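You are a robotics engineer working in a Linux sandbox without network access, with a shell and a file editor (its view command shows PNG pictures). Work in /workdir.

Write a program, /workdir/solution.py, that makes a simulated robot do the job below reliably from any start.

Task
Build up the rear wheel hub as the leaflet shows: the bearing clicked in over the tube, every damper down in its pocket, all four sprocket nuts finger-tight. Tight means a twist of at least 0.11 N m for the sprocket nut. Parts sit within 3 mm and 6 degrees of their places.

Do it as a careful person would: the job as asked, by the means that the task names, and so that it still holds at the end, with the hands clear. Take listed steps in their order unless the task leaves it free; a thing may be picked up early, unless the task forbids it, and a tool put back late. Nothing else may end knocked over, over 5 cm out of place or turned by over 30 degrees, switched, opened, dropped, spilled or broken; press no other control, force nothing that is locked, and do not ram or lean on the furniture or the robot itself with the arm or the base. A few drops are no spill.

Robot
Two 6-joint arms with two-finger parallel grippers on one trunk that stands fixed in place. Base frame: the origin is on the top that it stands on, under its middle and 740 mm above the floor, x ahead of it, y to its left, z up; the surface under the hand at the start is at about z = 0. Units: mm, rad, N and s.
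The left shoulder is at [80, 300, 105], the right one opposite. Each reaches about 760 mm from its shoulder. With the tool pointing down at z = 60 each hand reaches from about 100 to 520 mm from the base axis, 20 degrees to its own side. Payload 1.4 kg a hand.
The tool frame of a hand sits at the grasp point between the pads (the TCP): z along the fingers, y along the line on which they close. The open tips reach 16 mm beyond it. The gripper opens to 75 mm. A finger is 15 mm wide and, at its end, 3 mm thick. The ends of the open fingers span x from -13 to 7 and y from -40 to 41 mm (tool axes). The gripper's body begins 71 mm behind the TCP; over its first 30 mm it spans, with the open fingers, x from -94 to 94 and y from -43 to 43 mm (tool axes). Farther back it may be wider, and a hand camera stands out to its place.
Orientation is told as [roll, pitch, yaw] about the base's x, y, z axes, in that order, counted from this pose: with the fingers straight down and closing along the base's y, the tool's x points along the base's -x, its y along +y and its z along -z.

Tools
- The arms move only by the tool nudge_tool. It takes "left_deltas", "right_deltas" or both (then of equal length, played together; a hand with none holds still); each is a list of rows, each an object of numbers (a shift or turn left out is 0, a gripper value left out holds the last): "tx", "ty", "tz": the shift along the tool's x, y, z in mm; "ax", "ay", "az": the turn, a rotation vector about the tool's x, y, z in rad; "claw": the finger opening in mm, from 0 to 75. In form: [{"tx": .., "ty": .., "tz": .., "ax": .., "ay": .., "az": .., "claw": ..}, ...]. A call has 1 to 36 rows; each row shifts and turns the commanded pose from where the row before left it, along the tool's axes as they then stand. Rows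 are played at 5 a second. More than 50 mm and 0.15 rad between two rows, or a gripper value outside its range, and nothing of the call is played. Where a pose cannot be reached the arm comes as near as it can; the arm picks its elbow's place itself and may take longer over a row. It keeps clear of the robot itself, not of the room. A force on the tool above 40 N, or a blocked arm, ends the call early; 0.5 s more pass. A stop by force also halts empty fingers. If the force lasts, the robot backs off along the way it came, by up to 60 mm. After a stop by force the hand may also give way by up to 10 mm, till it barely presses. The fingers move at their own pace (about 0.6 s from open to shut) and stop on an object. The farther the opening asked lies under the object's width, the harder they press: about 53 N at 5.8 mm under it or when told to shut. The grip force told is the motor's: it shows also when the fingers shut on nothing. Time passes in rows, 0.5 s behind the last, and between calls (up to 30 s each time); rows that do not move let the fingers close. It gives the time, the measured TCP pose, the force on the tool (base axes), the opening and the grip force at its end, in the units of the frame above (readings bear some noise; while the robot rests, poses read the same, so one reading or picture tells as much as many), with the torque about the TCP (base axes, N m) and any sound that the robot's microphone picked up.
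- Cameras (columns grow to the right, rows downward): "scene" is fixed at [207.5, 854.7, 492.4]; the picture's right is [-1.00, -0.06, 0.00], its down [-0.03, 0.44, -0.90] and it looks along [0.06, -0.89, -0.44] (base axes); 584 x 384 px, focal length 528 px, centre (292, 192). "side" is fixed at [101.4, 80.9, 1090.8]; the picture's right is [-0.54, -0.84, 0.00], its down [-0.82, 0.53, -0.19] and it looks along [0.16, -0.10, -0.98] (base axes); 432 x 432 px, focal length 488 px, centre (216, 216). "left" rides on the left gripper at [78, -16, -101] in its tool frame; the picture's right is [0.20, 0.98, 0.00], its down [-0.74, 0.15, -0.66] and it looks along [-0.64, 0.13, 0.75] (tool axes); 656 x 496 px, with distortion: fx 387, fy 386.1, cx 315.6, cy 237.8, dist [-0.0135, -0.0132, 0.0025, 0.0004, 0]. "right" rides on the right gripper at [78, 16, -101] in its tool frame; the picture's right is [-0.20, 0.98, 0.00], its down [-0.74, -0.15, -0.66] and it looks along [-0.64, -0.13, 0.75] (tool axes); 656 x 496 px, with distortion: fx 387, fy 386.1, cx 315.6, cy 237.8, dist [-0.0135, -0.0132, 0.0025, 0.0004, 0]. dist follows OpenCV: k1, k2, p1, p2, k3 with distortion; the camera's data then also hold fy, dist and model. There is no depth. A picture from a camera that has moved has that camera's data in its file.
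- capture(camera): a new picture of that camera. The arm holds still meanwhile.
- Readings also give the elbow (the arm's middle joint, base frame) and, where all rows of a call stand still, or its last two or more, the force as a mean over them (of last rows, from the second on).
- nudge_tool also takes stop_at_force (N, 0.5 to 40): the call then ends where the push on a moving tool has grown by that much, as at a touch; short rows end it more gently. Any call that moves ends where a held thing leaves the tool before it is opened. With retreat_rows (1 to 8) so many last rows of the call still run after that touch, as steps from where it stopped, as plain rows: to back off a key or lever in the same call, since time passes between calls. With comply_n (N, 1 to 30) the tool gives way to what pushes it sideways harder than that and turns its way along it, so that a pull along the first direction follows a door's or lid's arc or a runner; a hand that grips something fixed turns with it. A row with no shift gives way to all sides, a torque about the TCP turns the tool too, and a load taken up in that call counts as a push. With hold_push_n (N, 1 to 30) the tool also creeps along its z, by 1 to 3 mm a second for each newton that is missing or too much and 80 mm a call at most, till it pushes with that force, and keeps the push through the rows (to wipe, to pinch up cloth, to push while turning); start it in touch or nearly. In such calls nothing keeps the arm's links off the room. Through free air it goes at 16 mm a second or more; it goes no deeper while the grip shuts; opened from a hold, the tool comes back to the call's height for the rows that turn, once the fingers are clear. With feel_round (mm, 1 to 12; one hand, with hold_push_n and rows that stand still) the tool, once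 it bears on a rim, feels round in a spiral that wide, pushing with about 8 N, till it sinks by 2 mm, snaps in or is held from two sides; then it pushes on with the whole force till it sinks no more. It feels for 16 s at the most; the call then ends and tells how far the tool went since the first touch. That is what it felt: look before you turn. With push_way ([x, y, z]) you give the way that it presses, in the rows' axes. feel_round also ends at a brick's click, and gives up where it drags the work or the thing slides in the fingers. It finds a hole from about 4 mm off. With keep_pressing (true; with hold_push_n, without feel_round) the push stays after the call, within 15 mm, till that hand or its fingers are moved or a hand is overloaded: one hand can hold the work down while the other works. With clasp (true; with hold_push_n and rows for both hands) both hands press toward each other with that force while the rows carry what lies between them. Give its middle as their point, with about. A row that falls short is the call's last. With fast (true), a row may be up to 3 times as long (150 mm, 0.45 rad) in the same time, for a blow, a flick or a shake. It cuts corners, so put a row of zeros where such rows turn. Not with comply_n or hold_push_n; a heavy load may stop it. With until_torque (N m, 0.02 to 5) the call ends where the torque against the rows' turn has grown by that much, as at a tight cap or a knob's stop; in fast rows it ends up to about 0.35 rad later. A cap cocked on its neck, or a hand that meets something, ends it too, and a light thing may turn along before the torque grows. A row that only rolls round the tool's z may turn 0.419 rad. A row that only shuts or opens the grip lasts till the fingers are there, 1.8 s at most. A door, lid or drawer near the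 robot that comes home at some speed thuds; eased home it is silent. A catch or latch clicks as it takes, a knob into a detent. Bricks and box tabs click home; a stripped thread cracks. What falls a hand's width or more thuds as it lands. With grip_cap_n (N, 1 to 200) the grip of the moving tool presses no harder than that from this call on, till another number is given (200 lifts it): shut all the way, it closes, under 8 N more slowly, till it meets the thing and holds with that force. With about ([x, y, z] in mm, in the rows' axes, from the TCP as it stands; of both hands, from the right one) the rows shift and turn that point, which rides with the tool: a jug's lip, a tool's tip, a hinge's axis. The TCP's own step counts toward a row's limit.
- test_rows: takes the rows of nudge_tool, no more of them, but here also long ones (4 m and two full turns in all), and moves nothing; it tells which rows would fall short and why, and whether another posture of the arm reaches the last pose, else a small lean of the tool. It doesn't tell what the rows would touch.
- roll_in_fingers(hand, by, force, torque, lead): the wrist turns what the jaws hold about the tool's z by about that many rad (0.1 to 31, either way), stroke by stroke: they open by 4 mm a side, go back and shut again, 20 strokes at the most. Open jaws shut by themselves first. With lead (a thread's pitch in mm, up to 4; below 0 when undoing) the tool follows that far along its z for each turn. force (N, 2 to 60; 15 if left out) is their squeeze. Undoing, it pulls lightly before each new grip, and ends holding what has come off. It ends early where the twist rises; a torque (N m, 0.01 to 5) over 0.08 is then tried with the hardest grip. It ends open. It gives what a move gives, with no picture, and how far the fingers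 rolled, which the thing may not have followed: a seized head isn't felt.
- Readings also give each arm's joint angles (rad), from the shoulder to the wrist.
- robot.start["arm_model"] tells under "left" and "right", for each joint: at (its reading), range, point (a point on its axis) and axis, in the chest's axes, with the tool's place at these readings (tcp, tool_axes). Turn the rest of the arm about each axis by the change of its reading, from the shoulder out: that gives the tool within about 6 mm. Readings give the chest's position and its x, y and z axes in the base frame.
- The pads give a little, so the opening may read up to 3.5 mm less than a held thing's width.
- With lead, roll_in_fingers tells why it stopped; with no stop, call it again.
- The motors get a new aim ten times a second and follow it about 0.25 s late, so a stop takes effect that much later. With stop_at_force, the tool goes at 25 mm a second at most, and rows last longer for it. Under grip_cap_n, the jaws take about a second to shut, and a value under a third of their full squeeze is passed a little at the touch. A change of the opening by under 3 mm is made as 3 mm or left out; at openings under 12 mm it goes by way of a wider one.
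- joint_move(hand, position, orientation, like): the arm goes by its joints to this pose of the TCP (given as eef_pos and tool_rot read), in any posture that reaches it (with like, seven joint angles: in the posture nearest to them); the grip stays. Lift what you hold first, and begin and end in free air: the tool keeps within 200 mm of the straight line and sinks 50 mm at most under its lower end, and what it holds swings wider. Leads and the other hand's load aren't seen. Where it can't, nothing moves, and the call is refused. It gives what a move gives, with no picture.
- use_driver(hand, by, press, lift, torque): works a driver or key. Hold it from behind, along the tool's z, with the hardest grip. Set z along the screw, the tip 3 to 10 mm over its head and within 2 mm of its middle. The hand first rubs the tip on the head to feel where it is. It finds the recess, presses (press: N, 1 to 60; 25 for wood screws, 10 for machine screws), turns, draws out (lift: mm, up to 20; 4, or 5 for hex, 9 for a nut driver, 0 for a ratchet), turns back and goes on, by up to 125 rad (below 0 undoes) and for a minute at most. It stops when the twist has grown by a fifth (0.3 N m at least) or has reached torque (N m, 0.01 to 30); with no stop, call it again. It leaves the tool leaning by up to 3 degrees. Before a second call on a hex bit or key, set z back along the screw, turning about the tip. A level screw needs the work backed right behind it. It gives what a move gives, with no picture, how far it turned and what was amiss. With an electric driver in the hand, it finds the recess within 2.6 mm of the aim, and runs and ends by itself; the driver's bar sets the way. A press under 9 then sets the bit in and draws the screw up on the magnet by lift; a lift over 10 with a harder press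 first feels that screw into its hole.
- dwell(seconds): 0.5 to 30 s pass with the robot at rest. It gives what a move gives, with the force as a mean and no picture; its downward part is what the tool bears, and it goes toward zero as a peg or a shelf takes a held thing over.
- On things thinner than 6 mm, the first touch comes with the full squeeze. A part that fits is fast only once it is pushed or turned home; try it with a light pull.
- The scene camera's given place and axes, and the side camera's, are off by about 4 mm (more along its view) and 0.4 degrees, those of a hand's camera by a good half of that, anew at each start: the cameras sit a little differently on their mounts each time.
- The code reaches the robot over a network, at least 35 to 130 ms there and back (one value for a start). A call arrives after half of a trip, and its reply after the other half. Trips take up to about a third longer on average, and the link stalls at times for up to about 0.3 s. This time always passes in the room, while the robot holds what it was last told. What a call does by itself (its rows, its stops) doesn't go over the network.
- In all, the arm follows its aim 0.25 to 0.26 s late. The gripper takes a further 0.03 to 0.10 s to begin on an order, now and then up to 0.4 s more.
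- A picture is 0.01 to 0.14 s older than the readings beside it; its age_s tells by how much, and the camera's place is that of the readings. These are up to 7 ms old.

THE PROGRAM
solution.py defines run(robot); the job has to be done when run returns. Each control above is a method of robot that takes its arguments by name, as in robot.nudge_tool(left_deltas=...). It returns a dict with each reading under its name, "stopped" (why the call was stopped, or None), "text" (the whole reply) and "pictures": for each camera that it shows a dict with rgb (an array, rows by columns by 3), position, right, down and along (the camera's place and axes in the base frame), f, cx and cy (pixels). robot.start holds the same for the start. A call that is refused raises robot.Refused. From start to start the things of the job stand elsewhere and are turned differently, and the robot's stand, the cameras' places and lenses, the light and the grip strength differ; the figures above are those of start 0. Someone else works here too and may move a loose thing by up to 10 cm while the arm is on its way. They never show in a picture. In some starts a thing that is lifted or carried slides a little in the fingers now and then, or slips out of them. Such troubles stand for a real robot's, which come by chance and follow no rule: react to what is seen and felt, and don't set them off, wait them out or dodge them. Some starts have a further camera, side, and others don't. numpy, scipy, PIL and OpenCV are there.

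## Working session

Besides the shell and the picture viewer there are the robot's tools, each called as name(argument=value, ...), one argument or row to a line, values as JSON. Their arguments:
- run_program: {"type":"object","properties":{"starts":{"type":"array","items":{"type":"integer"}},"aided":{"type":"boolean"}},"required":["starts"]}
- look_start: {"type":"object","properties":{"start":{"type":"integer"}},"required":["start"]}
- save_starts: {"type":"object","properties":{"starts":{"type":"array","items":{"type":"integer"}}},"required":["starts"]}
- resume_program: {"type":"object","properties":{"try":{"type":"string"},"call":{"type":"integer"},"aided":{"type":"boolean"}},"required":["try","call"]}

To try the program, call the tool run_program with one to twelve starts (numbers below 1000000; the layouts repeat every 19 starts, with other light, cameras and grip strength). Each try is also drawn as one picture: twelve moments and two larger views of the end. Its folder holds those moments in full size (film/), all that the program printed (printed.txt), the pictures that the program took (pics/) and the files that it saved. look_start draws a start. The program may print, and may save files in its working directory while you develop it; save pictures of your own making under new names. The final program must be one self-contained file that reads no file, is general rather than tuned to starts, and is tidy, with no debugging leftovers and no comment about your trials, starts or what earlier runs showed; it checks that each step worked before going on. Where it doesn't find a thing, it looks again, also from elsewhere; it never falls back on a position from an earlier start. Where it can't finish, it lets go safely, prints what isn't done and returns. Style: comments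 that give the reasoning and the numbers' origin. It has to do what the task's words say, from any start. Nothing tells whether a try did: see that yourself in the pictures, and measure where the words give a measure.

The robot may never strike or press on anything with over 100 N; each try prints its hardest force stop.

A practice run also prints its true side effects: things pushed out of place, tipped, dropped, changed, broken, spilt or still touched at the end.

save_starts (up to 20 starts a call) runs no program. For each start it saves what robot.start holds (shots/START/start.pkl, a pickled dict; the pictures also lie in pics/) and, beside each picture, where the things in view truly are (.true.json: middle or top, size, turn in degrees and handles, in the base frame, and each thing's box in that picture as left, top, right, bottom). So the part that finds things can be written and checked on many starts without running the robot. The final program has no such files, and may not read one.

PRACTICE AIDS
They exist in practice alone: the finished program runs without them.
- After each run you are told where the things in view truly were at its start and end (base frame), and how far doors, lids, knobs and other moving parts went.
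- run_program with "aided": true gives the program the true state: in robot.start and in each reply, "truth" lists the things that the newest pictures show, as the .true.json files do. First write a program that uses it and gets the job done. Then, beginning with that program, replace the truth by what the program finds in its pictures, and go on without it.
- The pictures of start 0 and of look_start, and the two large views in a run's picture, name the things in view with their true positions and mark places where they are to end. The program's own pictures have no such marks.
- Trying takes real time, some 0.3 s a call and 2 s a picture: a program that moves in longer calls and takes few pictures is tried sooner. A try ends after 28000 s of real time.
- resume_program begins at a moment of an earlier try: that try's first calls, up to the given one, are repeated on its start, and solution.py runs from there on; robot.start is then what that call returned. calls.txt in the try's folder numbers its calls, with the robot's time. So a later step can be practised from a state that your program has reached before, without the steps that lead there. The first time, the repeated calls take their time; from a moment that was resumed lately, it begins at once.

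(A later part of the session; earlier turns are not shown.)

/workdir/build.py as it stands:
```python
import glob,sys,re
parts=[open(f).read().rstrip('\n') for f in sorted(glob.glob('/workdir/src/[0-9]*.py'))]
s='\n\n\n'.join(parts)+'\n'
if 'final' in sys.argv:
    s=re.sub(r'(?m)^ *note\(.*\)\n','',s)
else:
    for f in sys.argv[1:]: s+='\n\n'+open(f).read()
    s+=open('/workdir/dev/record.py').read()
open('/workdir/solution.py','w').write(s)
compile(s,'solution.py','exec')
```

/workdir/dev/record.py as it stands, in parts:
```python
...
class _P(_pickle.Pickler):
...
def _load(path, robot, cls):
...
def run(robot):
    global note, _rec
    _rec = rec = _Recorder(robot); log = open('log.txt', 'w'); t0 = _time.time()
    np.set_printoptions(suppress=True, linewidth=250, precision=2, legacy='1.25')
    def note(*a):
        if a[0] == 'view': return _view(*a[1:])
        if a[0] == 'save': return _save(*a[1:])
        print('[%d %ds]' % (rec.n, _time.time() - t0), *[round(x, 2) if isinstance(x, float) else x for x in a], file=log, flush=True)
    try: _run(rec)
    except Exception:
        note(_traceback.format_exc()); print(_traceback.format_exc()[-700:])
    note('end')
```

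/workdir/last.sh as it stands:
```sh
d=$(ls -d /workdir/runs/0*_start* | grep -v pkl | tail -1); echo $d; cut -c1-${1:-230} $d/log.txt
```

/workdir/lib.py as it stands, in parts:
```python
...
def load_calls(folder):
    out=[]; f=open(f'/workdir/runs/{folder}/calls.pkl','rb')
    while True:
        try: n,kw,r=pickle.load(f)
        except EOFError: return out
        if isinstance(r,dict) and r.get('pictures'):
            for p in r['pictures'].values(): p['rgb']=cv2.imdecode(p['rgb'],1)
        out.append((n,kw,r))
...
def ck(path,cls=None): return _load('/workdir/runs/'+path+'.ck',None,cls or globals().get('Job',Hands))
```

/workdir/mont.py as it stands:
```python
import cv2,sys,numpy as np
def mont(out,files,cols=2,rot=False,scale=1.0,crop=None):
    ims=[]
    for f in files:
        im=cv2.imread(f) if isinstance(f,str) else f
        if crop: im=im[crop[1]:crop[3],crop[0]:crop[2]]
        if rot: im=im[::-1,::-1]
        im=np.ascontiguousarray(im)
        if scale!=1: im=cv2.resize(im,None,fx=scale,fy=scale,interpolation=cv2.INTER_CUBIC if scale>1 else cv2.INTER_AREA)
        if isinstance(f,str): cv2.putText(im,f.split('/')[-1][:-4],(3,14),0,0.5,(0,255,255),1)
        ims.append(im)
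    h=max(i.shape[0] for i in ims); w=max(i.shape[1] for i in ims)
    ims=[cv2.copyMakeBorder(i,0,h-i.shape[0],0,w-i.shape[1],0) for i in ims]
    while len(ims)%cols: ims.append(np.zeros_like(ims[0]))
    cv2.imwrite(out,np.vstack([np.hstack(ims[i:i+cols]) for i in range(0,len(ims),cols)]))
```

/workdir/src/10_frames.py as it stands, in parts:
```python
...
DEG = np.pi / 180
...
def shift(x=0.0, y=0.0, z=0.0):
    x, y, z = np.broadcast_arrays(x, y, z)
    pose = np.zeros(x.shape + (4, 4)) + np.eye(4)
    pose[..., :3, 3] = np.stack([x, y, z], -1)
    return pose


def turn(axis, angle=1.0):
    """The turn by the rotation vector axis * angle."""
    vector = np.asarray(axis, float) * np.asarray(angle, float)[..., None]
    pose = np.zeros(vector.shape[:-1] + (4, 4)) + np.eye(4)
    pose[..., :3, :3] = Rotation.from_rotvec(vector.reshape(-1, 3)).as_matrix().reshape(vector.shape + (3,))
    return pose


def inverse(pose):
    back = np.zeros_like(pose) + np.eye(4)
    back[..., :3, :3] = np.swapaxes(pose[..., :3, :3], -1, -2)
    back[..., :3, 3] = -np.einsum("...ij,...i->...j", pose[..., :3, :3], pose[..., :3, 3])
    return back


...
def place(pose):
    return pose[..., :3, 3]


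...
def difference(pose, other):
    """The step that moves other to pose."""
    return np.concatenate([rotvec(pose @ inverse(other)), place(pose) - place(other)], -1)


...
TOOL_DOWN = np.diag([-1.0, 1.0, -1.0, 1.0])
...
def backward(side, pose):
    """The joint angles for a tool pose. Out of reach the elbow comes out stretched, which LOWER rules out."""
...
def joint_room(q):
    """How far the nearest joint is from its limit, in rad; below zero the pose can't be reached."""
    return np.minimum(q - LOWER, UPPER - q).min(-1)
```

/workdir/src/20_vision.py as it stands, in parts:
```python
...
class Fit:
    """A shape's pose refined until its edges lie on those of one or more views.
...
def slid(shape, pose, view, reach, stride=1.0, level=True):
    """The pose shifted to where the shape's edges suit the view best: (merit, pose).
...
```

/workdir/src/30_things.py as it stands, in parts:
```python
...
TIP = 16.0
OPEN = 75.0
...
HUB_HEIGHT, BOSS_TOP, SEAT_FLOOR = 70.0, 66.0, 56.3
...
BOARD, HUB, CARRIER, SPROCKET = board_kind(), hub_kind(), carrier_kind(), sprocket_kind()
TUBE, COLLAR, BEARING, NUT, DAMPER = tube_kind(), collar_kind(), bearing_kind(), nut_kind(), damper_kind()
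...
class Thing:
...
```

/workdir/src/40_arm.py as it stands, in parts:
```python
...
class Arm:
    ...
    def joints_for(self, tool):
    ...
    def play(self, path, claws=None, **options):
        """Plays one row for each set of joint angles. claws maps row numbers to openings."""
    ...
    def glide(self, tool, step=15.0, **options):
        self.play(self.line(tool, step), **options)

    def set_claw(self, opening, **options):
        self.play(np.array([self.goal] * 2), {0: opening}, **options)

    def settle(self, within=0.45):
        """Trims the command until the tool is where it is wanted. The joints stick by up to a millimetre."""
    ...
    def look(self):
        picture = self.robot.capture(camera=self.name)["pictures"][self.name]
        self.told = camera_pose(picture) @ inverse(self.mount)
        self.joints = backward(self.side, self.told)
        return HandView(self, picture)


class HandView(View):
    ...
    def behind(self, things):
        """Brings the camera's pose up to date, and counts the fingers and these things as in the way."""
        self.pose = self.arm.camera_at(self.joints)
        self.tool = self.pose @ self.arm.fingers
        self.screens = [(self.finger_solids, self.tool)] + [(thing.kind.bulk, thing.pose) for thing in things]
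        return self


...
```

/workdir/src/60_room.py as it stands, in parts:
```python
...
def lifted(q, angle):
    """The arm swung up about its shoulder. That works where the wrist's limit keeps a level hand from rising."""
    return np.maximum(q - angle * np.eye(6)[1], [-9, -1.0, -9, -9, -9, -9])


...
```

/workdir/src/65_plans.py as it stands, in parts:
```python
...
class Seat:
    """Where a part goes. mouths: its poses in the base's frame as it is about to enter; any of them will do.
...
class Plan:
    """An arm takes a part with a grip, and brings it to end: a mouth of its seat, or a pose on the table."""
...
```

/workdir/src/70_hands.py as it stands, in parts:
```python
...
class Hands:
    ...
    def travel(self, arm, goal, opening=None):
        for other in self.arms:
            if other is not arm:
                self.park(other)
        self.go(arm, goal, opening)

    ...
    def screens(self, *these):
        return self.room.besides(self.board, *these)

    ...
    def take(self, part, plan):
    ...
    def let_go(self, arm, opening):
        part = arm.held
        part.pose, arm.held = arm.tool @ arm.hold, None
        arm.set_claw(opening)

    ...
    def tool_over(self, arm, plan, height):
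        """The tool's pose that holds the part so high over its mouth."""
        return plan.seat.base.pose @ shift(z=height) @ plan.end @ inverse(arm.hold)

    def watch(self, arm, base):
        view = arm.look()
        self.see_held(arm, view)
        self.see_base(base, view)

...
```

```bash
cd /workdir; ./last.sh 500 | grep -v '^right\|^chest\|^left_joint\|^left_elbow\|^left_grip\|^left_tool'
```

```text
/workdir/runs/015_start2
[87 11s]   held bearing 0.63 81 [199.86   0.67] [ 0.08 -1.41 -0.    0.12  0.17 -1.03]
[87 11s]   base hub 0.85 153 [-0.    0.09 -0.   -0.1   0.3   0.87]
[92 19s]   held bearing 0.64 82 [209.19   0.68] [-0.09  0.27 -0.    0.32  0.   -0.44]
[92 19s]   base hub 0.77 131 [-0.06  0.14 -0.23 -1.05 -0.75  1.09]
[96 24s]   held bearing 0.71 91 [240.42   0.72] [-0.07  0.45 -0.    0.43 -0.1  -0.44]
[96 24s]    seen 0.75 part [ 1.75  0.43 68.18] [-0.97 -0.18] hub moved [-0.    0.   -0.   -0.06 -0.12 -0.48] [0.6, -0.9, 1.3]
[97 90s]     > nudge_tool the left tool went since the first touch: [0.6, -0.3, -0.1]
[97 90s] time_s: 132.5
left_eef_pos: [314.0, 64.1, 95.5]
left_contact_force: [0.8, -3.7, 9.4]
left_mean force: [-2.52, -0.65, 9.25]
left_ft_torque: [-0.08, -0.07, -0.08]
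left joints allow a turn about the tool's z of: [0.175, -4.014]
the left tool went since the first touch: [0.6, -0.3, -0.1]
[98 91s]   held bearing 0.7 90 [245.86   0.73] [ 0.02 -0.24  0.   -0.24  0.05  0.06]
[98 91s]    seen 0.78 part [ 1.37  0.04 64.99] [-0.51  0.83] hub moved [ 0.    0.    0.01  1.32  1.55 -0.77] [0.8, -3.7, 9.4]
[98 92s] checkpoint felt
[100 100s]   held bearing 0.64 87 [234.01   0.72] [-1.88  5.59 -0.02 -0.53 -2.37  1.13]
[100 100s]    seen 0.75 part [ 1.76  0.48 63.73] [-6.46 -0.15] hub moved [ 0.    0.    0.    1.11  1.73 -1.21] [-2.9, 0.5, 5.3]
[100 100s] end
```

```bash
cd /workdir; cat > dev/e2.py <<'E'
def rnd(z): return shift(z=z) @ turn(Z, np.arange(24) * 15 * DEG)
def run(robot):
    H = _load('/workdir/runs/010_start2/bearing_taken.ck', robot, Hands)
    arm = H.arms[1]; b = arm.held
    seat = Seat(H.hub, rnd(BOSS_TOP), 3.5, 9.7)
    tools = H.hub.pose @ seat.mouths @ inverse(arm.hold)
    plan = Plan(0, arm, None, None, seat.mouths[(joint_room(arm.joints_for(tools)) - 0.01 * abs(arm.joints_for(tools)[:, 5])).argmax()], seat)
    def rel(label):
        v = arm.look(); v.behind([]); v.screens.append((BEARING.bulk, v.tool @ arm.hold))
        f = Fit(HUB.shape, slid(HUB.shape, H.hub.pose, v, 12, 1.5)[1], [v], [.03] * 3 + [10] * 3, (6, 4, 3, 2, 2))
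        v.behind([])
        g = Fit(BEARING.shape, v.tool @ arm.hold if arm.held else f.pose @ shift(z=58), [v], [.15] * 3 + [3] * 3, (6, 4, 3, 2, 2))
        t = inverse(f.pose @ plan.end) @ g.pose
        note('   seen', label, f.share, g.share, 'part', place(t), t[:2, 2] / DEG, 'hub moved', difference(f.pose, H.hub.pose)[3:], 'lag', difference(arm.tool, arm.wanted)[3:], arm.reply['left_contact_force'])
        note('view', v, Thing(HUB, f.pose)); note('view', v, Thing(BEARING, g.pose))
    def at(x, y, z, tilt): return H.hub.pose @ plan.end @ shift(x, y, z) @ turn(Y, tilt * DEG) @ inverse(arm.hold)
    H.travel(arm, lifted(arm.joints_for(H.tool_over(arm, plan, 10)), 0.05)); H.watch(arm, H.hub)
    for y in (1.2, -1.2, 0):
        arm.glide(at(-1.5, y, 5, 6), 6.0); arm.settle(); H.watch(arm, H.hub)
        arm.glide(at(-1.5, y, 4, 6), 6.0); arm.settle(); rel('hover')
        arm.glide(at(-1.5, y, -2.5, 6), 1.5); rel('down')
        arm.glide(at(3, y, -2.5, 6), 1.0); rel('slid')
        arm.glide(at(2, y, -5, 0), 1.0); rel('level')
        arm.glide(at(0, y, -7, 0), 1.0); rel('deep')
        if y: arm.glide(at(0, 0, 5, 0), 3.0)
    note('save', H, 'entered')
    arm.glide(at(0, 0, -5, 0), 1.0)
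    H.let_go(arm, 42); rel('open')
    arm.glide(shift(z=12) @ arm.wanted, 4); arm.set_claw(10); rel('up')
    tool = H.hub.pose @ plan.end @ shift(z=2 + TIP) @ TOOL_DOWN
    for z in (8, 4, 2, 0, -2, -4, -6, -8, -10, -12, -14):
        arm.glide(shift(z=z) @ tool, 2); rel('press %d' % z)
        if arm.reply['left_contact_force'][2] > 28: break
    arm.glide(shift(z=20) @ tool, 5); arm.set_claw(OPEN); rel('end'); note('save', H, 'pressed')
E
python3 build.py dev/e2.py
```

```text
(no output)
```

resume_program(
  try="010_start2",
  call=84,
)

```text
start 2: the program ran to its end; ended at 176 s after 92 calls; force stops 0; side effects: none; picture: runs/016_start2/film.png
truly, at the start (base frame, mm): long distance tube middle [158.0, 65.0, 22.0], turned -9.0 degrees; black rubber damper middle [431.0, -15.0, 22.0], turned 162.0 degrees; black rubber damper middle [448.0, -117.0, 22.0], turned -152.0 degrees; black rubber damper middle [445.0, -228.0, 22.0], turned 149.0 degrees; black rubber damper middle [307.0, -295.0, 22.0], turned -122.0 degrees; sprocket carrier middle [280.0, 220.0, 33.0], turned -90.0 degrees; gold sprocket middle [392.0, 332.0, 29.0], turned -90.0 degrees; short black axle collar middle [223.0, -241.0, 24.0], turned -22.0 degrees; orange wheel bearing middle [127.0, -122.0, 6.0], turned -49.0 degrees; sprocket nut middle [323.0, -109.0, 19.0], turned 165.0 degrees; sprocket nut middle [422.0, 146.0, 19.0], turned 130.0 degrees; sprocket nut middle [119.0, -3.0, 7.0], turned -15.0 degrees; sprocket nut middle [299.0, -231.0, 19.0], turned 25.0 degrees; rear wheel hub middle [315.0, 60.0, 49.0], turned -90.0 degrees; hub parts board middle [350.0, 60.0, 13.0], turned -90.0 degrees; hub leaflet middle [628.0, 82.0, 133.0],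 turned -90.0 degrees
truly, at the end (base frame, mm): long distance tube middle [315.0, 60.0, 48.0], turned -74.0 degrees; black rubber damper middle [431.0, -15.0, 22.0], turned 162.0 degrees; black rubber damper middle [448.0, -117.0, 22.0], turned -152.0 degrees; black rubber damper middle [445.0, -228.0, 22.0], turned 149.0 degrees; black rubber damper middle [307.0, -295.0, 22.0], turned -122.0 degrees; sprocket carrier middle [280.0, 220.0, 33.0], turned -90.0 degrees; gold sprocket middle [392.0, 332.0, 29.0], turned -90.0 degrees; short black axle collar middle [223.0, -241.0, 24.0], turned -22.0 degrees; orange wheel bearing middle [315.0, 60.0, 76.0], turned 149.0 degrees; sprocket nut middle [323.0, -109.0, 19.0], turned 165.0 degrees; sprocket nut middle [422.0, 146.0, 19.0], turned 130.0 degrees; sprocket nut middle [119.0, -3.0, 7.0], turned -15.0 degrees; sprocket nut middle [299.0, -231.0, 19.0], turned 25.0 degrees; rear wheel hub middle [315.0, 60.0, 49.0], turned -90.0 degrees; hub parts board middle [350.0, 60.0, 13.0], turned -90.0 degrees; hub leaflet middle [628.0, 82.0, 133.0], turned -90.0 degrees
```

```bash
cd /workdir; ./last.sh 300 | grep -v 'mean force: [^/]*$'
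```

```text
/workdir/runs/016_start2
[87 11s]   held bearing 0.62 80 [206.26   0.68] [ 0.15 -1.6  -0.   -0.05  0.19 -0.85]
[87 11s]   base hub 0.84 151 [-0.02  0.1  -0.07 -0.45  0.01  0.67]
[93 17s]   held bearing 0.67 86 [238.4    0.72] [-0.33  0.18 -0.01  0.3   0.08 -0.42]
[93 17s]   base hub 0.78 134 [-0.01  0.06 -0.02 -0.17 -0.01  1.05]
[95 20s]    seen hover 0.78 0.67 part [-3.44  0.65  5.25] [ 6.68 -0.56] hub moved [-0.78 -0.68 -0.16] lag [0.36 0.55 0.36] [-1.8, 5.1, -2.5]
[97 23s]    seen down 0.78 0.68 part [-3.08  0.35 -0.67] [ 6.59 -0.  ] hub moved [-0.21 -0.03  0.07] lag [0.59 1.26 1.17] [-0.2, -0.2, 0.9]
[99 28s]    seen slid 0.77 0.69 part [ 0.16  0.82 -1.05] [ 6.57 -0.52] hub moved [-0.92 -1.24  0.01] lag [1.24 0.52 0.97] [-0.8, 3.1, -1.0]
[101 35s]    seen level 0.78 0.72 part [-0.64 -0.02 -0.99] [2.88 0.37] hub moved [-0.08  0.03 -0.47] lag [0.74 1.32 1.71] [-2.0, 0.5, 1.2]
[103 42s]    seen deep 0.75 0.7 part [ 0.12  0.2  -2.45] [0.98 0.01] hub moved [ 0.26  0.65 -0.88] lag [-0.23  1.22  3.3 ] [-2.8, 0.8, 6.2]
[110 52s]   held bearing 0.65 84 [221.82   0.7 ] [-0.17 -0.09 -0.    0.04  0.03 -0.11]
[110 52s]   base hub 0.78 133 [-0.01  0.08 -0.15 -0.31 -0.78  1.1 ]
[116 59s]    seen hover 0.78 0.69 part [-0.99 -1.13  3.04] [ 6.52 -0.12] hub moved [1.   1.06 0.16] lag [ 0.54  0.64 -1.16] [-0.8, -0.1, -1.5]
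[118 63s]    seen down 0.8 0.67 part [-2.28 -0.67  1.69] [ 7.78 -0.34] hub moved [ 0.65  1.03 -0.23] lag [0.64 0.08 2.08] [1.0, -2.5, 3.4]
[120 70s]    seen slid 0.8 0.69 part [ 0.38 -0.81  0.06] [ 6.89 -0.97] hub moved [-0.87  0.03 -0.17] lag [1.47 1.1  2.2 ] [1.1, 0.9, 1.8]
[122 78s]    seen level 0.78 0.7 part [-0.03 -1.15  0.45] [ 1.92 -0.76] hub moved [ 0.4   1.25 -0.97] lag [1.75 1.72 3.41] [-2.0, -0.9, 7.4]
[124 84s]    seen deep 0.77 0.72 part [-0.21 -1.22  0.55] [ 1.84 -0.71] hub moved [ 0.69  1.88 -1.17] lag [0.29 1.24 5.14] [-4.0, -1.9, 11.6]
[131 96s]   held bearing 0.69 89 [238.05   0.72] [-0.16 -0.12 -0.   -0.11  0.07  0.09]
[131 96s]   base hub 0.8 138 [-0.01  0.07  0.03 -0.1   0.26  1.1 ]
[137 104s]    seen hover 0.79 0.7 part [-1.61  0.22  4.34] [ 6.46 -0.23] hub moved [0.45 0.33 0.43] lag [ 0.41 -0.05  0.02] [1.6, -1.9, 0.1]
[139 109s]    seen down 0.8 0.66 part [-1.47 -1.49  0.4 ] [ 6.69 -0.23] hub moved [ 1.03  1.35 -0.31] lag [-0.06  2.24  1.92] [1.4, -2.9, 5.7]
[141 117s]    seen slid 0.8 0.66 part [-1.74 -1.58  0.67] [ 7.82 -0.14] hub moved [-0.72 -0.46 -0.34] lag [2.14 2.68 1.87] [0.0, 2.1, 1.3]
[143 125s]    seen level 0.76 0.71 part [-1.3  -1.52 -0.1 ] [ 2.26 -0.71] hub moved [ 0.1  0.9 -1.1] lag [2.   3.55 3.14] [-1.5, -1.5, 6.3]
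[145 131s]    seen deep 0.75 0.7 part [-1.11 -1.46 -0.45] [ 1.71 -0.74] hub moved [ 0.31  1.12 -1.18] lag [0.5  2.68 4.97] [-2.6, -1.8, 9.1]
[145 132s] checkpoint entered
[148 144s]    seen open 0.76 0.34 part [-3.03 -0.35 -5.26] [ 0.68 -0.92] hub moved [ 0.48  1.17 -1.26] lag [1.7  1.64 3.03] [-3.0, 1.2, 5.2]
[151 150s]    seen up 0.77 0.38 part [-0.25 -0.38 -5.91] [-0.28  3.51] hub moved [ 0.61  0.71 -0.53] lag [0.41 2.98 0.71] [-1.6, 1.2, -1.3]
[153 153s]    seen press 8 0.75 0.4 part [-0.56  0.01 -6.64] [2.6  2.33] hub moved [ 0.7   1.15 -0.1 ] lag [0.74 2.53 0.04] [2.6, -3.3, 1.2]
[155 158s]    seen press 4 0.77 0.35 part [-0.9  -0.33 -5.65] [1.59 2.8 ] hub moved [ 0.25  1.1  -0.86] lag [0.48 2.64 2.93] [0.5, -2.4, 5.3]
[157 164s]    seen press 2 0.76 0.44 part [-0.46 -0.13 -6.16] [1.33 2.58] hub moved [ 0.42  1.16 -1.2 ] lag [0.58 2.79 4.52] [0.1, -2.4, 9.2]
[159 169s]    seen press 0 0.77 0.41 part [-0.44  0.43 -6.31] [ 0.41 -0.69] hub moved [-0.03  0.88 -1.64] lag [0.44 2.58 5.71] [-0.4, -2.8, 13.8]
[161 174s]    seen press -2 0.77 0.39 part [-0.38  0.14 -6.11] [ 0.47 -0.12] hub moved [ 0.14  1.12 -1.72] lag [0.36 2.84 7.47] [-1.5, -2.6, 15.2]
[163 179s]    seen press -4 0.78 0.39 part [-1.49 -0.3  -4.63] [1.69 0.16] hub moved [-0.07  1.12 -2.24] lag [0.29 2.83 8.96] [-2.5, -2.3, 18.6]
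[165 185s]    seen press -6 0.77 0.42 part [-0.12  0.08 -6.07] [-0.79  0.3 ] hub moved [-0.07  1.25 -2.86] lag [ 0.18  2.87 10.28] [-4.3, -2.5, 22.4]
[167 191s]    seen press -8 0.76 0.41 part [-0.36  0.3  -6.12] [ 0.2  -0.81] hub moved [-0.76  2.4  -4.29] lag [-0.19  3.67 10.83] [-6.0, -2.2, 23.9]
[168 195s]     > nudge_tool heard: snap
[169 197s]    seen press -10 0.75 0.69 part [-0.9  -0.   -8.28] [-0.04 -1.32] hub moved [-0.03  1.11 -2.23] lag [0.11 3.7  9.21] [-3.7, 2.0, 18.3]
[171 202s]    seen press -12 0.75 0.69 part [-0.89 -0.   -8.34] [ 0.01 -1.44] hub moved [-0.25  1.08 -2.48] lag [-0.04  3.65 10.95] [-2.4, -1.6, 22.1]
[173 207s]    seen press -14 0.75 0.69 part [-0.9  -0.06 -8.32] [-0.02 -1.17] hub moved [-0.39  1.67 -3.34] lag [-0.07  4.09 12.06] [-5.2, -2.3, 23.4]
[176 215s]    seen end 0.82 0.71 part [-0.36 -0.07 -8.76] [-0.89 -0.58] hub moved [ 0.03  0.27 -0.28] lag [0.05 1.16 1.3 ] [-0.3, 0.3, 0.5]
[176 216s] checkpoint pressed
[176 216s] end
```

```bash
cd /workdir
cat > t9.py <<'E'
exec(open('lib.py').read())
H=ck('010_start2/bearing_taken'); arm=H.arms[1]; aim=arm.aim; prev=backward(1,aim)
for i,(n,kw,r) in enumerate(load_calls('016_start2')):
    if n=='nudge_tool':
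        for row in kw['left_deltas']:
            aim=aim@shift(row['tx'],row['ty'],row['tz'])@turn([row['ax'],row['ay'],row['az']])
        arm.take(r); qc=backward(1,aim)
        if i<64: print('%3d'%(i+84),len(kw['left_deltas']),'dcmd',' '.join('%6.1f'%x for x in (qc-prev)*1e3),'| err',' '.join('%5.1f'%x for x in (arm.joints-qc)*1e3),'|',' '.join('%5.1f'%x for x in r['left_contact_force']))
        prev=qc
E
python3 t9.py
```

```text
 86 24 dcmd  444.9 -418.1  345.4   19.7    0.3 -3273.0 | err  -4.1  -3.1   1.0   1.4  -0.4   4.1 |  -0.1   0.1  -0.2
 88 4 dcmd  -67.9   36.9   69.7  -74.6  131.2   64.8 | err  -0.8  -0.3  -5.5   7.9  -7.6  -2.1 |  -2.1   4.7  -1.6
 89 1 dcmd    0.5    0.3    3.9   -5.5    5.3    1.5 | err  -1.0   1.1  -5.4   8.5 -11.8  -3.9 |   2.4  -2.0  -0.1
 90 1 dcmd    0.3   -1.0    1.1   -2.1    4.6    1.7 | err  -0.4  -0.8  -0.1   2.2  -7.8  -5.9 |   1.7  -1.6  -0.1
 91 1 dcmd   -0.3    1.0   -3.4    3.8   -1.4    1.9 | err  -1.4  -1.6   3.5  -1.6  -4.2  -0.7 |   0.0   0.0  -1.0
 92 1 dcmd    0.6    0.9   -3.5    3.8   -3.0   -3.1 | err   0.9  -1.2   1.8  -1.2  -5.2   1.7 |  -1.8   1.4  -1.0
 94 1 dcmd   -0.2    5.1   -2.9    3.6   -2.0    0.5 | err  -2.2  -0.2  -1.8   2.7  -2.6   2.9 |  -1.8   5.1  -2.5
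 96 5 dcmd   -0.2    2.8   22.4  -25.2    0.0    0.2 | err   0.5  -1.5  -1.8   4.1  -4.6   1.3 |  -0.2  -0.2   0.9
 98 5 dcmd  -13.3   -1.4    1.7    1.5    0.0   13.4 | err   0.1   1.4  -6.0   5.5  -2.3   1.7 |  -0.8   3.1  -1.0
100 4 dcmd   58.4   10.9  -27.8   26.2 -103.7  -57.5 | err  -5.9  -2.7  -1.2   4.8   9.2   3.9 |  -2.0   0.5   1.2
102 3 dcmd    5.8    2.1    5.4   -7.6    0.0   -5.8 | err  -4.5  -5.6  -3.8   9.6   1.9   2.7 |  -2.8   0.8   6.2
104 5 dcmd    0.9   -8.7  -36.7   45.5    0.0   -0.9 | err  -2.0   0.1   4.4  -4.3   1.8   0.2 |   0.3   0.5  -1.7
105 1 dcmd  -50.7  -15.0   42.8  -38.8  103.6   49.6 | err   1.5  -0.4   0.8   0.0  -7.8  -7.7 |   1.8  -2.1   0.7
106 1 dcmd   -1.8   -0.6    0.8    0.0    1.6    3.9 | err   0.4   1.6  -2.7   3.4  -9.2  -8.5 |   2.1  -1.9   0.9
107 1 dcmd    0.2   -1.6    2.7   -2.3    1.5    1.8 | err   1.0  -0.9  -0.7   3.3  -8.8  -4.2 |   2.7  -1.1   0.1
108 1 dcmd   -0.3    1.2   -0.5   -0.7    0.1   -2.5 | err   1.3  -2.1  -0.2   4.0  -8.9  -1.8 |   1.6  -1.4   0.4
109 1 dcmd   -0.3    1.2   -0.5   -0.7    0.1   -2.5 | err  -0.7  -1.8  -2.6   4.3  -9.1   2.9 |  -0.5   1.8  -0.9
111 1 dcmd   -3.0    4.2   -0.7   -0.5    1.6    0.7 | err  -4.3  -3.0  -1.6   4.7  -4.5  -1.0 |   0.3   0.3   0.2
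112 1 dcmd    3.8    1.0    0.8   -0.8   -3.0   -1.3 | err  -2.6  -0.7  -4.0   5.1  -4.3   1.8 |  -0.3   0.4   0.7
113 1 dcmd   -0.1   -1.3    1.9   -0.5   -1.0   -2.3 | err  -2.2   0.8  -6.2   5.7  -3.3   3.9 |  -1.0   1.8  -0.4
114 1 dcmd   -0.2   -1.5    2.1   -0.5   -1.0   -2.2 | err  -2.0   0.2  -0.6   2.2  -4.2  -2.8 |  -0.1  -0.8   0.5
115 1 dcmd   -0.2    0.0   -3.3    2.3    0.3    4.0 | err  -1.0  -0.1   1.8   1.0  -4.5  -7.6 |  -0.8  -0.1  -1.5
117 5 dcmd   -0.2    2.9   22.3  -25.2    0.0    0.2 | err  -1.4   3.8 -16.2  15.6  -4.4  -0.2 |   1.0  -2.5   3.4
119 5 dcmd  -13.4   -1.5    1.7    1.5    0.0   13.5 | err  -0.3  -2.8  -6.1   5.7   1.3  -1.8 |   1.1   0.9   1.8
121 4 dcmd   58.7   11.0  -27.8   26.3 -103.5  -58.1 | err  -0.4  -8.8  -1.9   2.8   3.9   1.3 |  -2.0  -0.9   7.4
123 3 dcmd    5.8    2.1    5.4   -7.6    0.1   -5.8 | err  -3.0 -10.3  -7.8  11.0  -0.1   4.9 |  -4.0  -1.9  11.6
125 5 dcmd   -0.3    0.1  -47.9   47.8   -0.0    0.3 | err  -0.2  -2.4  -1.0   2.5  -0.3   3.0 |  -0.9   2.5  -1.1
126 1 dcmd  -51.1  -10.5   37.2  -37.7  103.5   50.3 | err   0.8  -3.4  -2.5   4.3  -7.9  -2.6 |   2.3  -2.6  -0.6
127 1 dcmd   -2.0    2.6    0.3   -0.8    2.7    1.1 | err   0.8  -2.3  -2.8   3.8  -5.4  -5.6 |  -1.5   1.9  -1.5
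128 1 dcmd   -0.6   -0.0    0.3    0.1   -1.0    2.4 | err  -1.2  -1.7  -3.4   3.5  -4.4  -5.4 |   0.2  -0.1   0.6
129 1 dcmd    1.2   -0.4    0.5    0.2   -1.0    0.6 | err  -1.3  -2.1  -0.9   3.2  -3.2  -4.9 |   1.0  -2.4   0.1
130 1 dcmd    0.4    0.1   -1.5    0.3   -1.1   -0.2 | err  -1.9  -0.2  -2.0   5.6  -1.8  -3.5 |   0.2  -1.8   0.2
132 1 dcmd   -0.8    1.9    1.8   -0.9    2.5    1.6 | err  -1.9  -3.7   2.7   3.7  -4.1  -5.1 |   2.1  -2.3   0.2
133 1 dcmd    0.5    1.2   -3.0   -0.2    0.4    0.1 | err  -4.4  -2.0   0.6   2.3  -4.8  -3.6 |  -2.6   4.6  -2.1
134 1 dcmd    1.9   -0.8    0.6    0.9    0.6   -1.1 | err  -3.5  -0.6  -2.0   2.7  -5.4  -3.3 |   2.1  -2.1   0.8
135 1 dcmd   -0.0   -1.3    2.0   -0.0    0.6   -0.5 | err  -3.5   0.7  -4.0   2.8  -6.0  -2.8 |   1.2  -1.5  -0.2
136 1 dcmd   -0.0   -1.3    2.0   -0.0    0.6   -0.5 | err  -3.2   1.7  -5.6   2.7  -6.6  -2.4 |   1.6  -1.9   0.1
138 5 dcmd   -0.2    2.9   22.3  -25.2   -0.0    0.2 | err  -1.2  -7.7  -1.9   7.3  -6.8  -4.5 |   1.4  -2.9   5.7
140 5 dcmd  -13.3   -1.4    1.7    1.5   -0.0   13.4 | err  -2.6  -5.6   0.5   1.8   9.6  -3.4 |   0.0   2.1   1.3
142 4 dcmd   58.5   10.6  -27.5   25.8 -103.3  -58.1 | err  -2.8 -10.2  -0.4   4.3  12.4  -0.4 |  -1.5  -1.5   6.3
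144 3 dcmd    5.8    2.1    5.4   -7.7    0.1   -5.8 | err  -5.5  -9.4  -8.8  14.4   9.6   4.3 |  -2.6  -1.8   9.1
146 2 dcmd    0.0   -0.9   -6.9    7.8    0.0   -0.0 | err  -3.6  -8.8  -3.8   8.3   5.5   4.4 |  -4.4   2.2   3.2
147 2 dcmd    0.0    0.0    0.0    0.0    0.0    0.0 | err  -3.2  -6.5  -6.2   5.5   5.1   3.2 |  -3.0   1.2   5.2
```

```bash
cd /workdir; python3 - <<'E'
s=open('dev/e2.py').read()
i=s.index("    def at(")
s=s[:i]+'''    def at(x, y, z, yaw=0): return H.hub.pose @ plan.end @ shift(x, y, z) @ turn(Z, yaw * DEG) @ inverse(arm.hold)
    H.travel(arm, lifted(arm.joints_for(H.tool_over(arm, plan, 10)), 0.05)); H.watch(arm, H.hub)
    arm.glide(at(0, 0, 3), 6.0); arm.settle(); H.watch(arm, H.hub)
    note(joint_room(arm.joints_for(np.array([at(0, 0, 0, a) for a in (-25, 0, 25)]))))
    for x, y in ((1.7, 0), (0, 1.7), (-1.7, 0), (0, -1.7), (2, 2), (-2, -2)):
        arm.glide(at(x, y, 3), 6.0)
        arm.glide(at(x, y, -5), 2); rel('down')
        arm.play(arm.joints_for(np.array([at(x, y, -5, a) for a in (6, 12, 18, 12, 6, 0, -6, -12, -18, -12, -6, 0)]))); rel('twist')
        arm.glide(at(x, y, 3), 3.0)
'''
s=s.replace("- 0.01 * abs(arm.joints_for(tools)[:, 5])","- 0.1 * abs(arm.joints_for(tools)[:, 5])")
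open('dev/e2.py','w').write(s)
E
python3 build.py dev/e2.py
```

```text
(no output)
```

resume_program(
  try="010_start2",
  call=84,
)

```text
start 2: the program ran to its end; ended at 111 s after 9 calls; force stops 0; side effects: rh bearing is still touched; picture: runs/017_start2/film.png
truly, at the start (base frame, mm): long distance tube middle [158.0, 65.0, 22.0], turned -9.0 degrees; black rubber damper middle [431.0, -15.0, 22.0], turned 162.0 degrees; black rubber damper middle [448.0, -117.0, 22.0], turned -152.0 degrees; black rubber damper middle [445.0, -228.0, 22.0], turned 149.0 degrees; black rubber damper middle [307.0, -295.0, 22.0], turned -122.0 degrees; sprocket carrier middle [280.0, 220.0, 33.0], turned -90.0 degrees; gold sprocket middle [392.0, 332.0, 29.0], turned -90.0 degrees; short black axle collar middle [223.0, -241.0, 24.0], turned -22.0 degrees; orange wheel bearing middle [127.0, -122.0, 6.0], turned -49.0 degrees; sprocket nut middle [323.0, -109.0, 19.0], turned 165.0 degrees; sprocket nut middle [422.0, 146.0, 19.0], turned 130.0 degrees; sprocket nut middle [119.0, -3.0, 7.0], turned -15.0 degrees; sprocket nut middle [299.0, -231.0, 19.0], turned 25.0 degrees; rear wheel hub middle [315.0, 60.0, 49.0], turned -90.0 degrees; hub parts board middle [350.0, 60.0, 13.0], turned -90.0 degrees; hub leaflet middle [628.0, 82.0, 133.0], turned -90.0 degrees
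truly, at the end (base frame, mm): long distance tube middle [315.0, 60.0, 48.0], turned -74.0 degrees; black rubber damper middle [431.0, -15.0, 22.0], turned 162.0 degrees; black rubber damper middle [448.0, -117.0, 22.0], turned -152.0 degrees; black rubber damper middle [445.0, -228.0, 22.0], turned 149.0 degrees; black rubber damper middle [307.0, -295.0, 22.0], turned -122.0 degrees; sprocket carrier middle [280.0, 220.0, 33.0], turned -90.0 degrees; gold sprocket middle [392.0, 332.0, 29.0], turned -90.0 degrees; short black axle collar middle [223.0, -241.0, 24.0], turned -22.0 degrees; orange wheel bearing middle [313.0, 60.0, 90.0], turned -106.0 degrees; sprocket nut middle [323.0, -109.0, 19.0], turned 165.0 degrees; sprocket nut middle [422.0, 146.0, 19.0], turned 130.0 degrees; sprocket nut middle [119.0, -3.0, 7.0], turned -15.0 degrees; sprocket nut middle [299.0, -231.0, 19.0], turned 25.0 degrees; rear wheel hub middle [315.0, 60.0, 49.0], turned -90.0 degrees; hub parts board middle [350.0, 60.0, 13.0], turned -90.0 degrees; hub leaflet middle [628.0, 82.0, 133.0], turned -90.0 degrees
Traceback (most recent call last):
  File "solution.py", line 1648, in run
    try: _run(rec)
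         ~~~~^^^^^
  File "solution.py", line 1576, in run
    note(joint_room(arm.joints_for(np.array([at(0, 0, 0, a) for a in (-25, 0, 25)]))))
    ~~~~^^^^^^^^^^^^^^^^^^^^^^^^^^^^^^^^^^^^^^^^^^^^^^^^^^^^^^^^^^^^^^^^^^^^^^^^^^^^^^
  File "solution.py", line 1645, in note
    if a[0] == 'view': return _view(*a[1:])
       ^^^^^^^^^^^^^^
ValueError: The truth value of an array with more than one element is ambiguous. Use a.any() or a.all()
```

```bash
cd /workdir; ./last.sh 300 | grep -v 'mean force: [^/]*$'
```

```text
/workdir/runs/017_start2
[87 6s]   held bearing 0.59 74 [167.81   0.64] [ 0.28  1.45  0.    0.39  0.33 -0.87]
[87 6s]   base hub 0.82 152 [-0.06  0.1  -0.16 -1.31 -0.63  0.23]
[93 18s]   held bearing 0.66 83 [233.51   0.73] [-0.4   0.16  0.01  0.23  0.07 -0.32]
[93 18s]   base hub 0.78 140 [-0.03  0.09  0.06  0.06  0.64  0.57]
[93 18s] Traceback (most recent call last):
  File "solution.py", line 1648, in run
    try: _run(rec)
         ~~~~^^^^^
  File "solution.py", line 1576, in run
    note(joint_room(arm.joints_for(np.array([at(0, 0, 0, a) for a in (-25, 0, 25)]))))
    ~~~~^^^^^^^^^^^^^^^^^^^^^^^^^^^^^^^^^^^^^^^^^^^^^^^^^^^^^^^^^^^^^^^^^^^^^^^^^^^^^^
  File "solution.py", line 1645, in note
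    if a[0] == 'view': return _view(*a[1:])
       ^^^^^^^^^^^^^^
ValueError: The truth value of an array with more than one element is ambiguous. Use a.any() or a.all()

[93 18s] end
```

```bash
cd /workdir; sed -i "s/if a\[0\] == 'view'/if str(a[0]) == 'view'/; s/if a\[0\] == 'save'/if str(a[0]) == 'save'/; s/print(_traceback.format_exc()\[-700:\])/print(_traceback.format_exc()[-120:])/" dev/record.py; python3 build.py dev/e2.py
```

```text
(no output)
```

resume_program(
  try="010_start2",
  call=84,
)

```text
start 2: the program ran to its end; ended at 149 s after 41 calls; force stops 0; side effects: rh bearing is still touched; picture: runs/018_start2/film.png
truly, at the start (base frame, mm): long distance tube middle [158.0, 65.0, 22.0], turned -9.0 degrees; black rubber damper middle [431.0, -15.0, 22.0], turned 162.0 degrees; black rubber damper middle [448.0, -117.0, 22.0], turned -152.0 degrees; black rubber damper middle [445.0, -228.0, 22.0], turned 149.0 degrees; black rubber damper middle [307.0, -295.0, 22.0], turned -122.0 degrees; sprocket carrier middle [280.0, 220.0, 33.0], turned -90.0 degrees; gold sprocket middle [392.0, 332.0, 29.0], turned -90.0 degrees; short black axle collar middle [223.0, -241.0, 24.0], turned -22.0 degrees; orange wheel bearing middle [127.0, -122.0, 6.0], turned -49.0 degrees; sprocket nut middle [323.0, -109.0, 19.0], turned 165.0 degrees; sprocket nut middle [422.0, 146.0, 19.0], turned 130.0 degrees; sprocket nut middle [119.0, -3.0, 7.0], turned -15.0 degrees; sprocket nut middle [299.0, -231.0, 19.0], turned 25.0 degrees; rear wheel hub middle [315.0, 60.0, 49.0], turned -90.0 degrees; hub parts board middle [350.0, 60.0, 13.0], turned -90.0 degrees; hub leaflet middle [628.0, 82.0, 133.0], turned -90.0 degrees
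truly, at the end (base frame, mm): long distance tube middle [315.0, 60.0, 48.0], turned -74.0 degrees; black rubber damper middle [431.0, -15.0, 22.0], turned 162.0 degrees; black rubber damper middle [448.0, -117.0, 22.0], turned -152.0 degrees; black rubber damper middle [445.0, -228.0, 22.0], turned 149.0 degrees; black rubber damper middle [307.0, -295.0, 22.0], turned -122.0 degrees; sprocket carrier middle [280.0, 220.0, 33.0], turned -90.0 degrees; gold sprocket middle [392.0, 332.0, 29.0], turned -90.0 degrees; short black axle collar middle [223.0, -241.0, 24.0], turned -22.0 degrees; orange wheel bearing middle [314.0, 59.0, 91.0], turned -107.0 degrees; sprocket nut middle [323.0, -109.0, 19.0], turned 165.0 degrees; sprocket nut middle [422.0, 146.0, 19.0], turned 130.0 degrees; sprocket nut middle [119.0, -3.0, 7.0], turned -15.0 degrees; sprocket nut middle [299.0, -231.0, 19.0], turned 25.0 degrees; rear wheel hub middle [315.0, 60.0, 49.0], turned -90.0 degrees; hub parts board middle [350.0, 60.0, 13.0], turned -90.0 degrees; hub leaflet middle [628.0, 82.0, 133.0], turned -90.0 degrees
```

```bash
cd /workdir; ./last.sh 300 | grep -v 'mean force: [^/]*$'
```

```text
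/workdir/runs/018_start2
[87 6s]   held bearing 0.58 73 [162.25   0.63] [ 0.24  1.35  0.    0.32  0.35 -0.79]
[87 7s]   base hub 0.82 154 [-0.08  0.12 -0.11 -0.87 -0.38  0.12]
[89 10s]   held bearing 0.63 80 [221.05   0.71] [-0.03  0.03  0.    0.22 -0.03 -0.33]
[89 10s]   base hub 0.78 142 [-0.04  0.1  -0.1  -0.58 -0.39  0.22]
[89 10s] [0.25 0.24 0.24]
[92 17s]    seen down 0.78 0.61 part [ 0.64 -0.1  -2.89] [-0.45 -1.42] hub moved [ 0.18  0.45 -0.06] lag [-0.85  1.18  2.05] [3.3, -2.3, 3.6]
[94 34s]    seen twist 0.77 0.63 part [ 0.87  0.85 -2.98] [-1.38 -1.47] hub moved [ 0.12  0.52 -0.56] lag [-0.43  1.94  1.76] [-1.8, 1.7, 2.4]
[98 43s]    seen down 0.79 0.63 part [ 0.73  1.13 -2.77] [-0.8  -1.72] hub moved [ 0.57  1.16 -0.24] lag [0.3  0.34 2.04] [3.7, -4.6, 6.3]
[100 60s]    seen twist 0.78 0.62 part [ 0.82  0.54 -3.19] [-1.09 -0.86] hub moved [ 0.63  1.34 -0.4 ] lag [-0.    0.2   1.75] [-2.3, 2.9, 1.2]
[104 72s]    seen down 0.76 0.64 part [-2.54 -0.11  0.16] [ 0.1  -0.99] hub moved [ 0.04  0.47 -0.77] lag [-0.27  0.66  3.87] [4.0, -2.9, 10.6]
[106 86s]    seen twist 0.77 0.6 part [-4.3   0.04  0.38] [ 1.57 -0.73] hub moved [ 0.26  0.41 -0.3 ] lag [-0.58  1.76  4.14] [2.2, -1.9, 7.3]
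[110 95s]    seen down 0.79 0.66 part [ 0.47 -1.1  -0.36] [ 0.45 -1.23] hub moved [-0.16  0.31 -0.63] lag [ 1.01 -0.06  3.39] [3.1, -2.9, 9.4]
[112 110s]    seen twist 0.77 0.63 part [ 0.48  0.54 -2.94] [-0.07 -1.35] hub moved [ 0.09  0.55 -0.27] lag [1.79 1.92 2.02] [-2.4, 2.1, 1.1]
[116 119s]    seen down 0.81 0.66 part [ 3.19  2.44 -0.81] [ 0.42 -0.39] hub moved [ 0.25  0.91 -0.75] lag [1.83 0.26 3.21] [2.5, -2.6, 9.4]
[118 134s]    seen twist 0.77 0.66 part [ 0.72  0.84 -3.14] [ 0.23 -0.58] hub moved [ 1.01  1.39 -0.24] lag [-0.74  1.52  1.73] [0.3, 0.1, 2.6]
[122 145s]    seen down 0.76 0.66 part [-1.74 -1.05 -0.03] [ 0.34 -0.55] hub moved [-0.06  0.15 -0.31] lag [1.07 0.52 4.26] [3.1, -3.2, 8.9]
[124 161s]    seen twist 0.8 0.65 part [-3.47 -0.43 -0.42] [ 0.67 -0.71] hub moved [ 0.21  0.15 -0.58] lag [0.49 2.19 3.93] [3.2, -1.9, 9.8]
[125 164s] end
```

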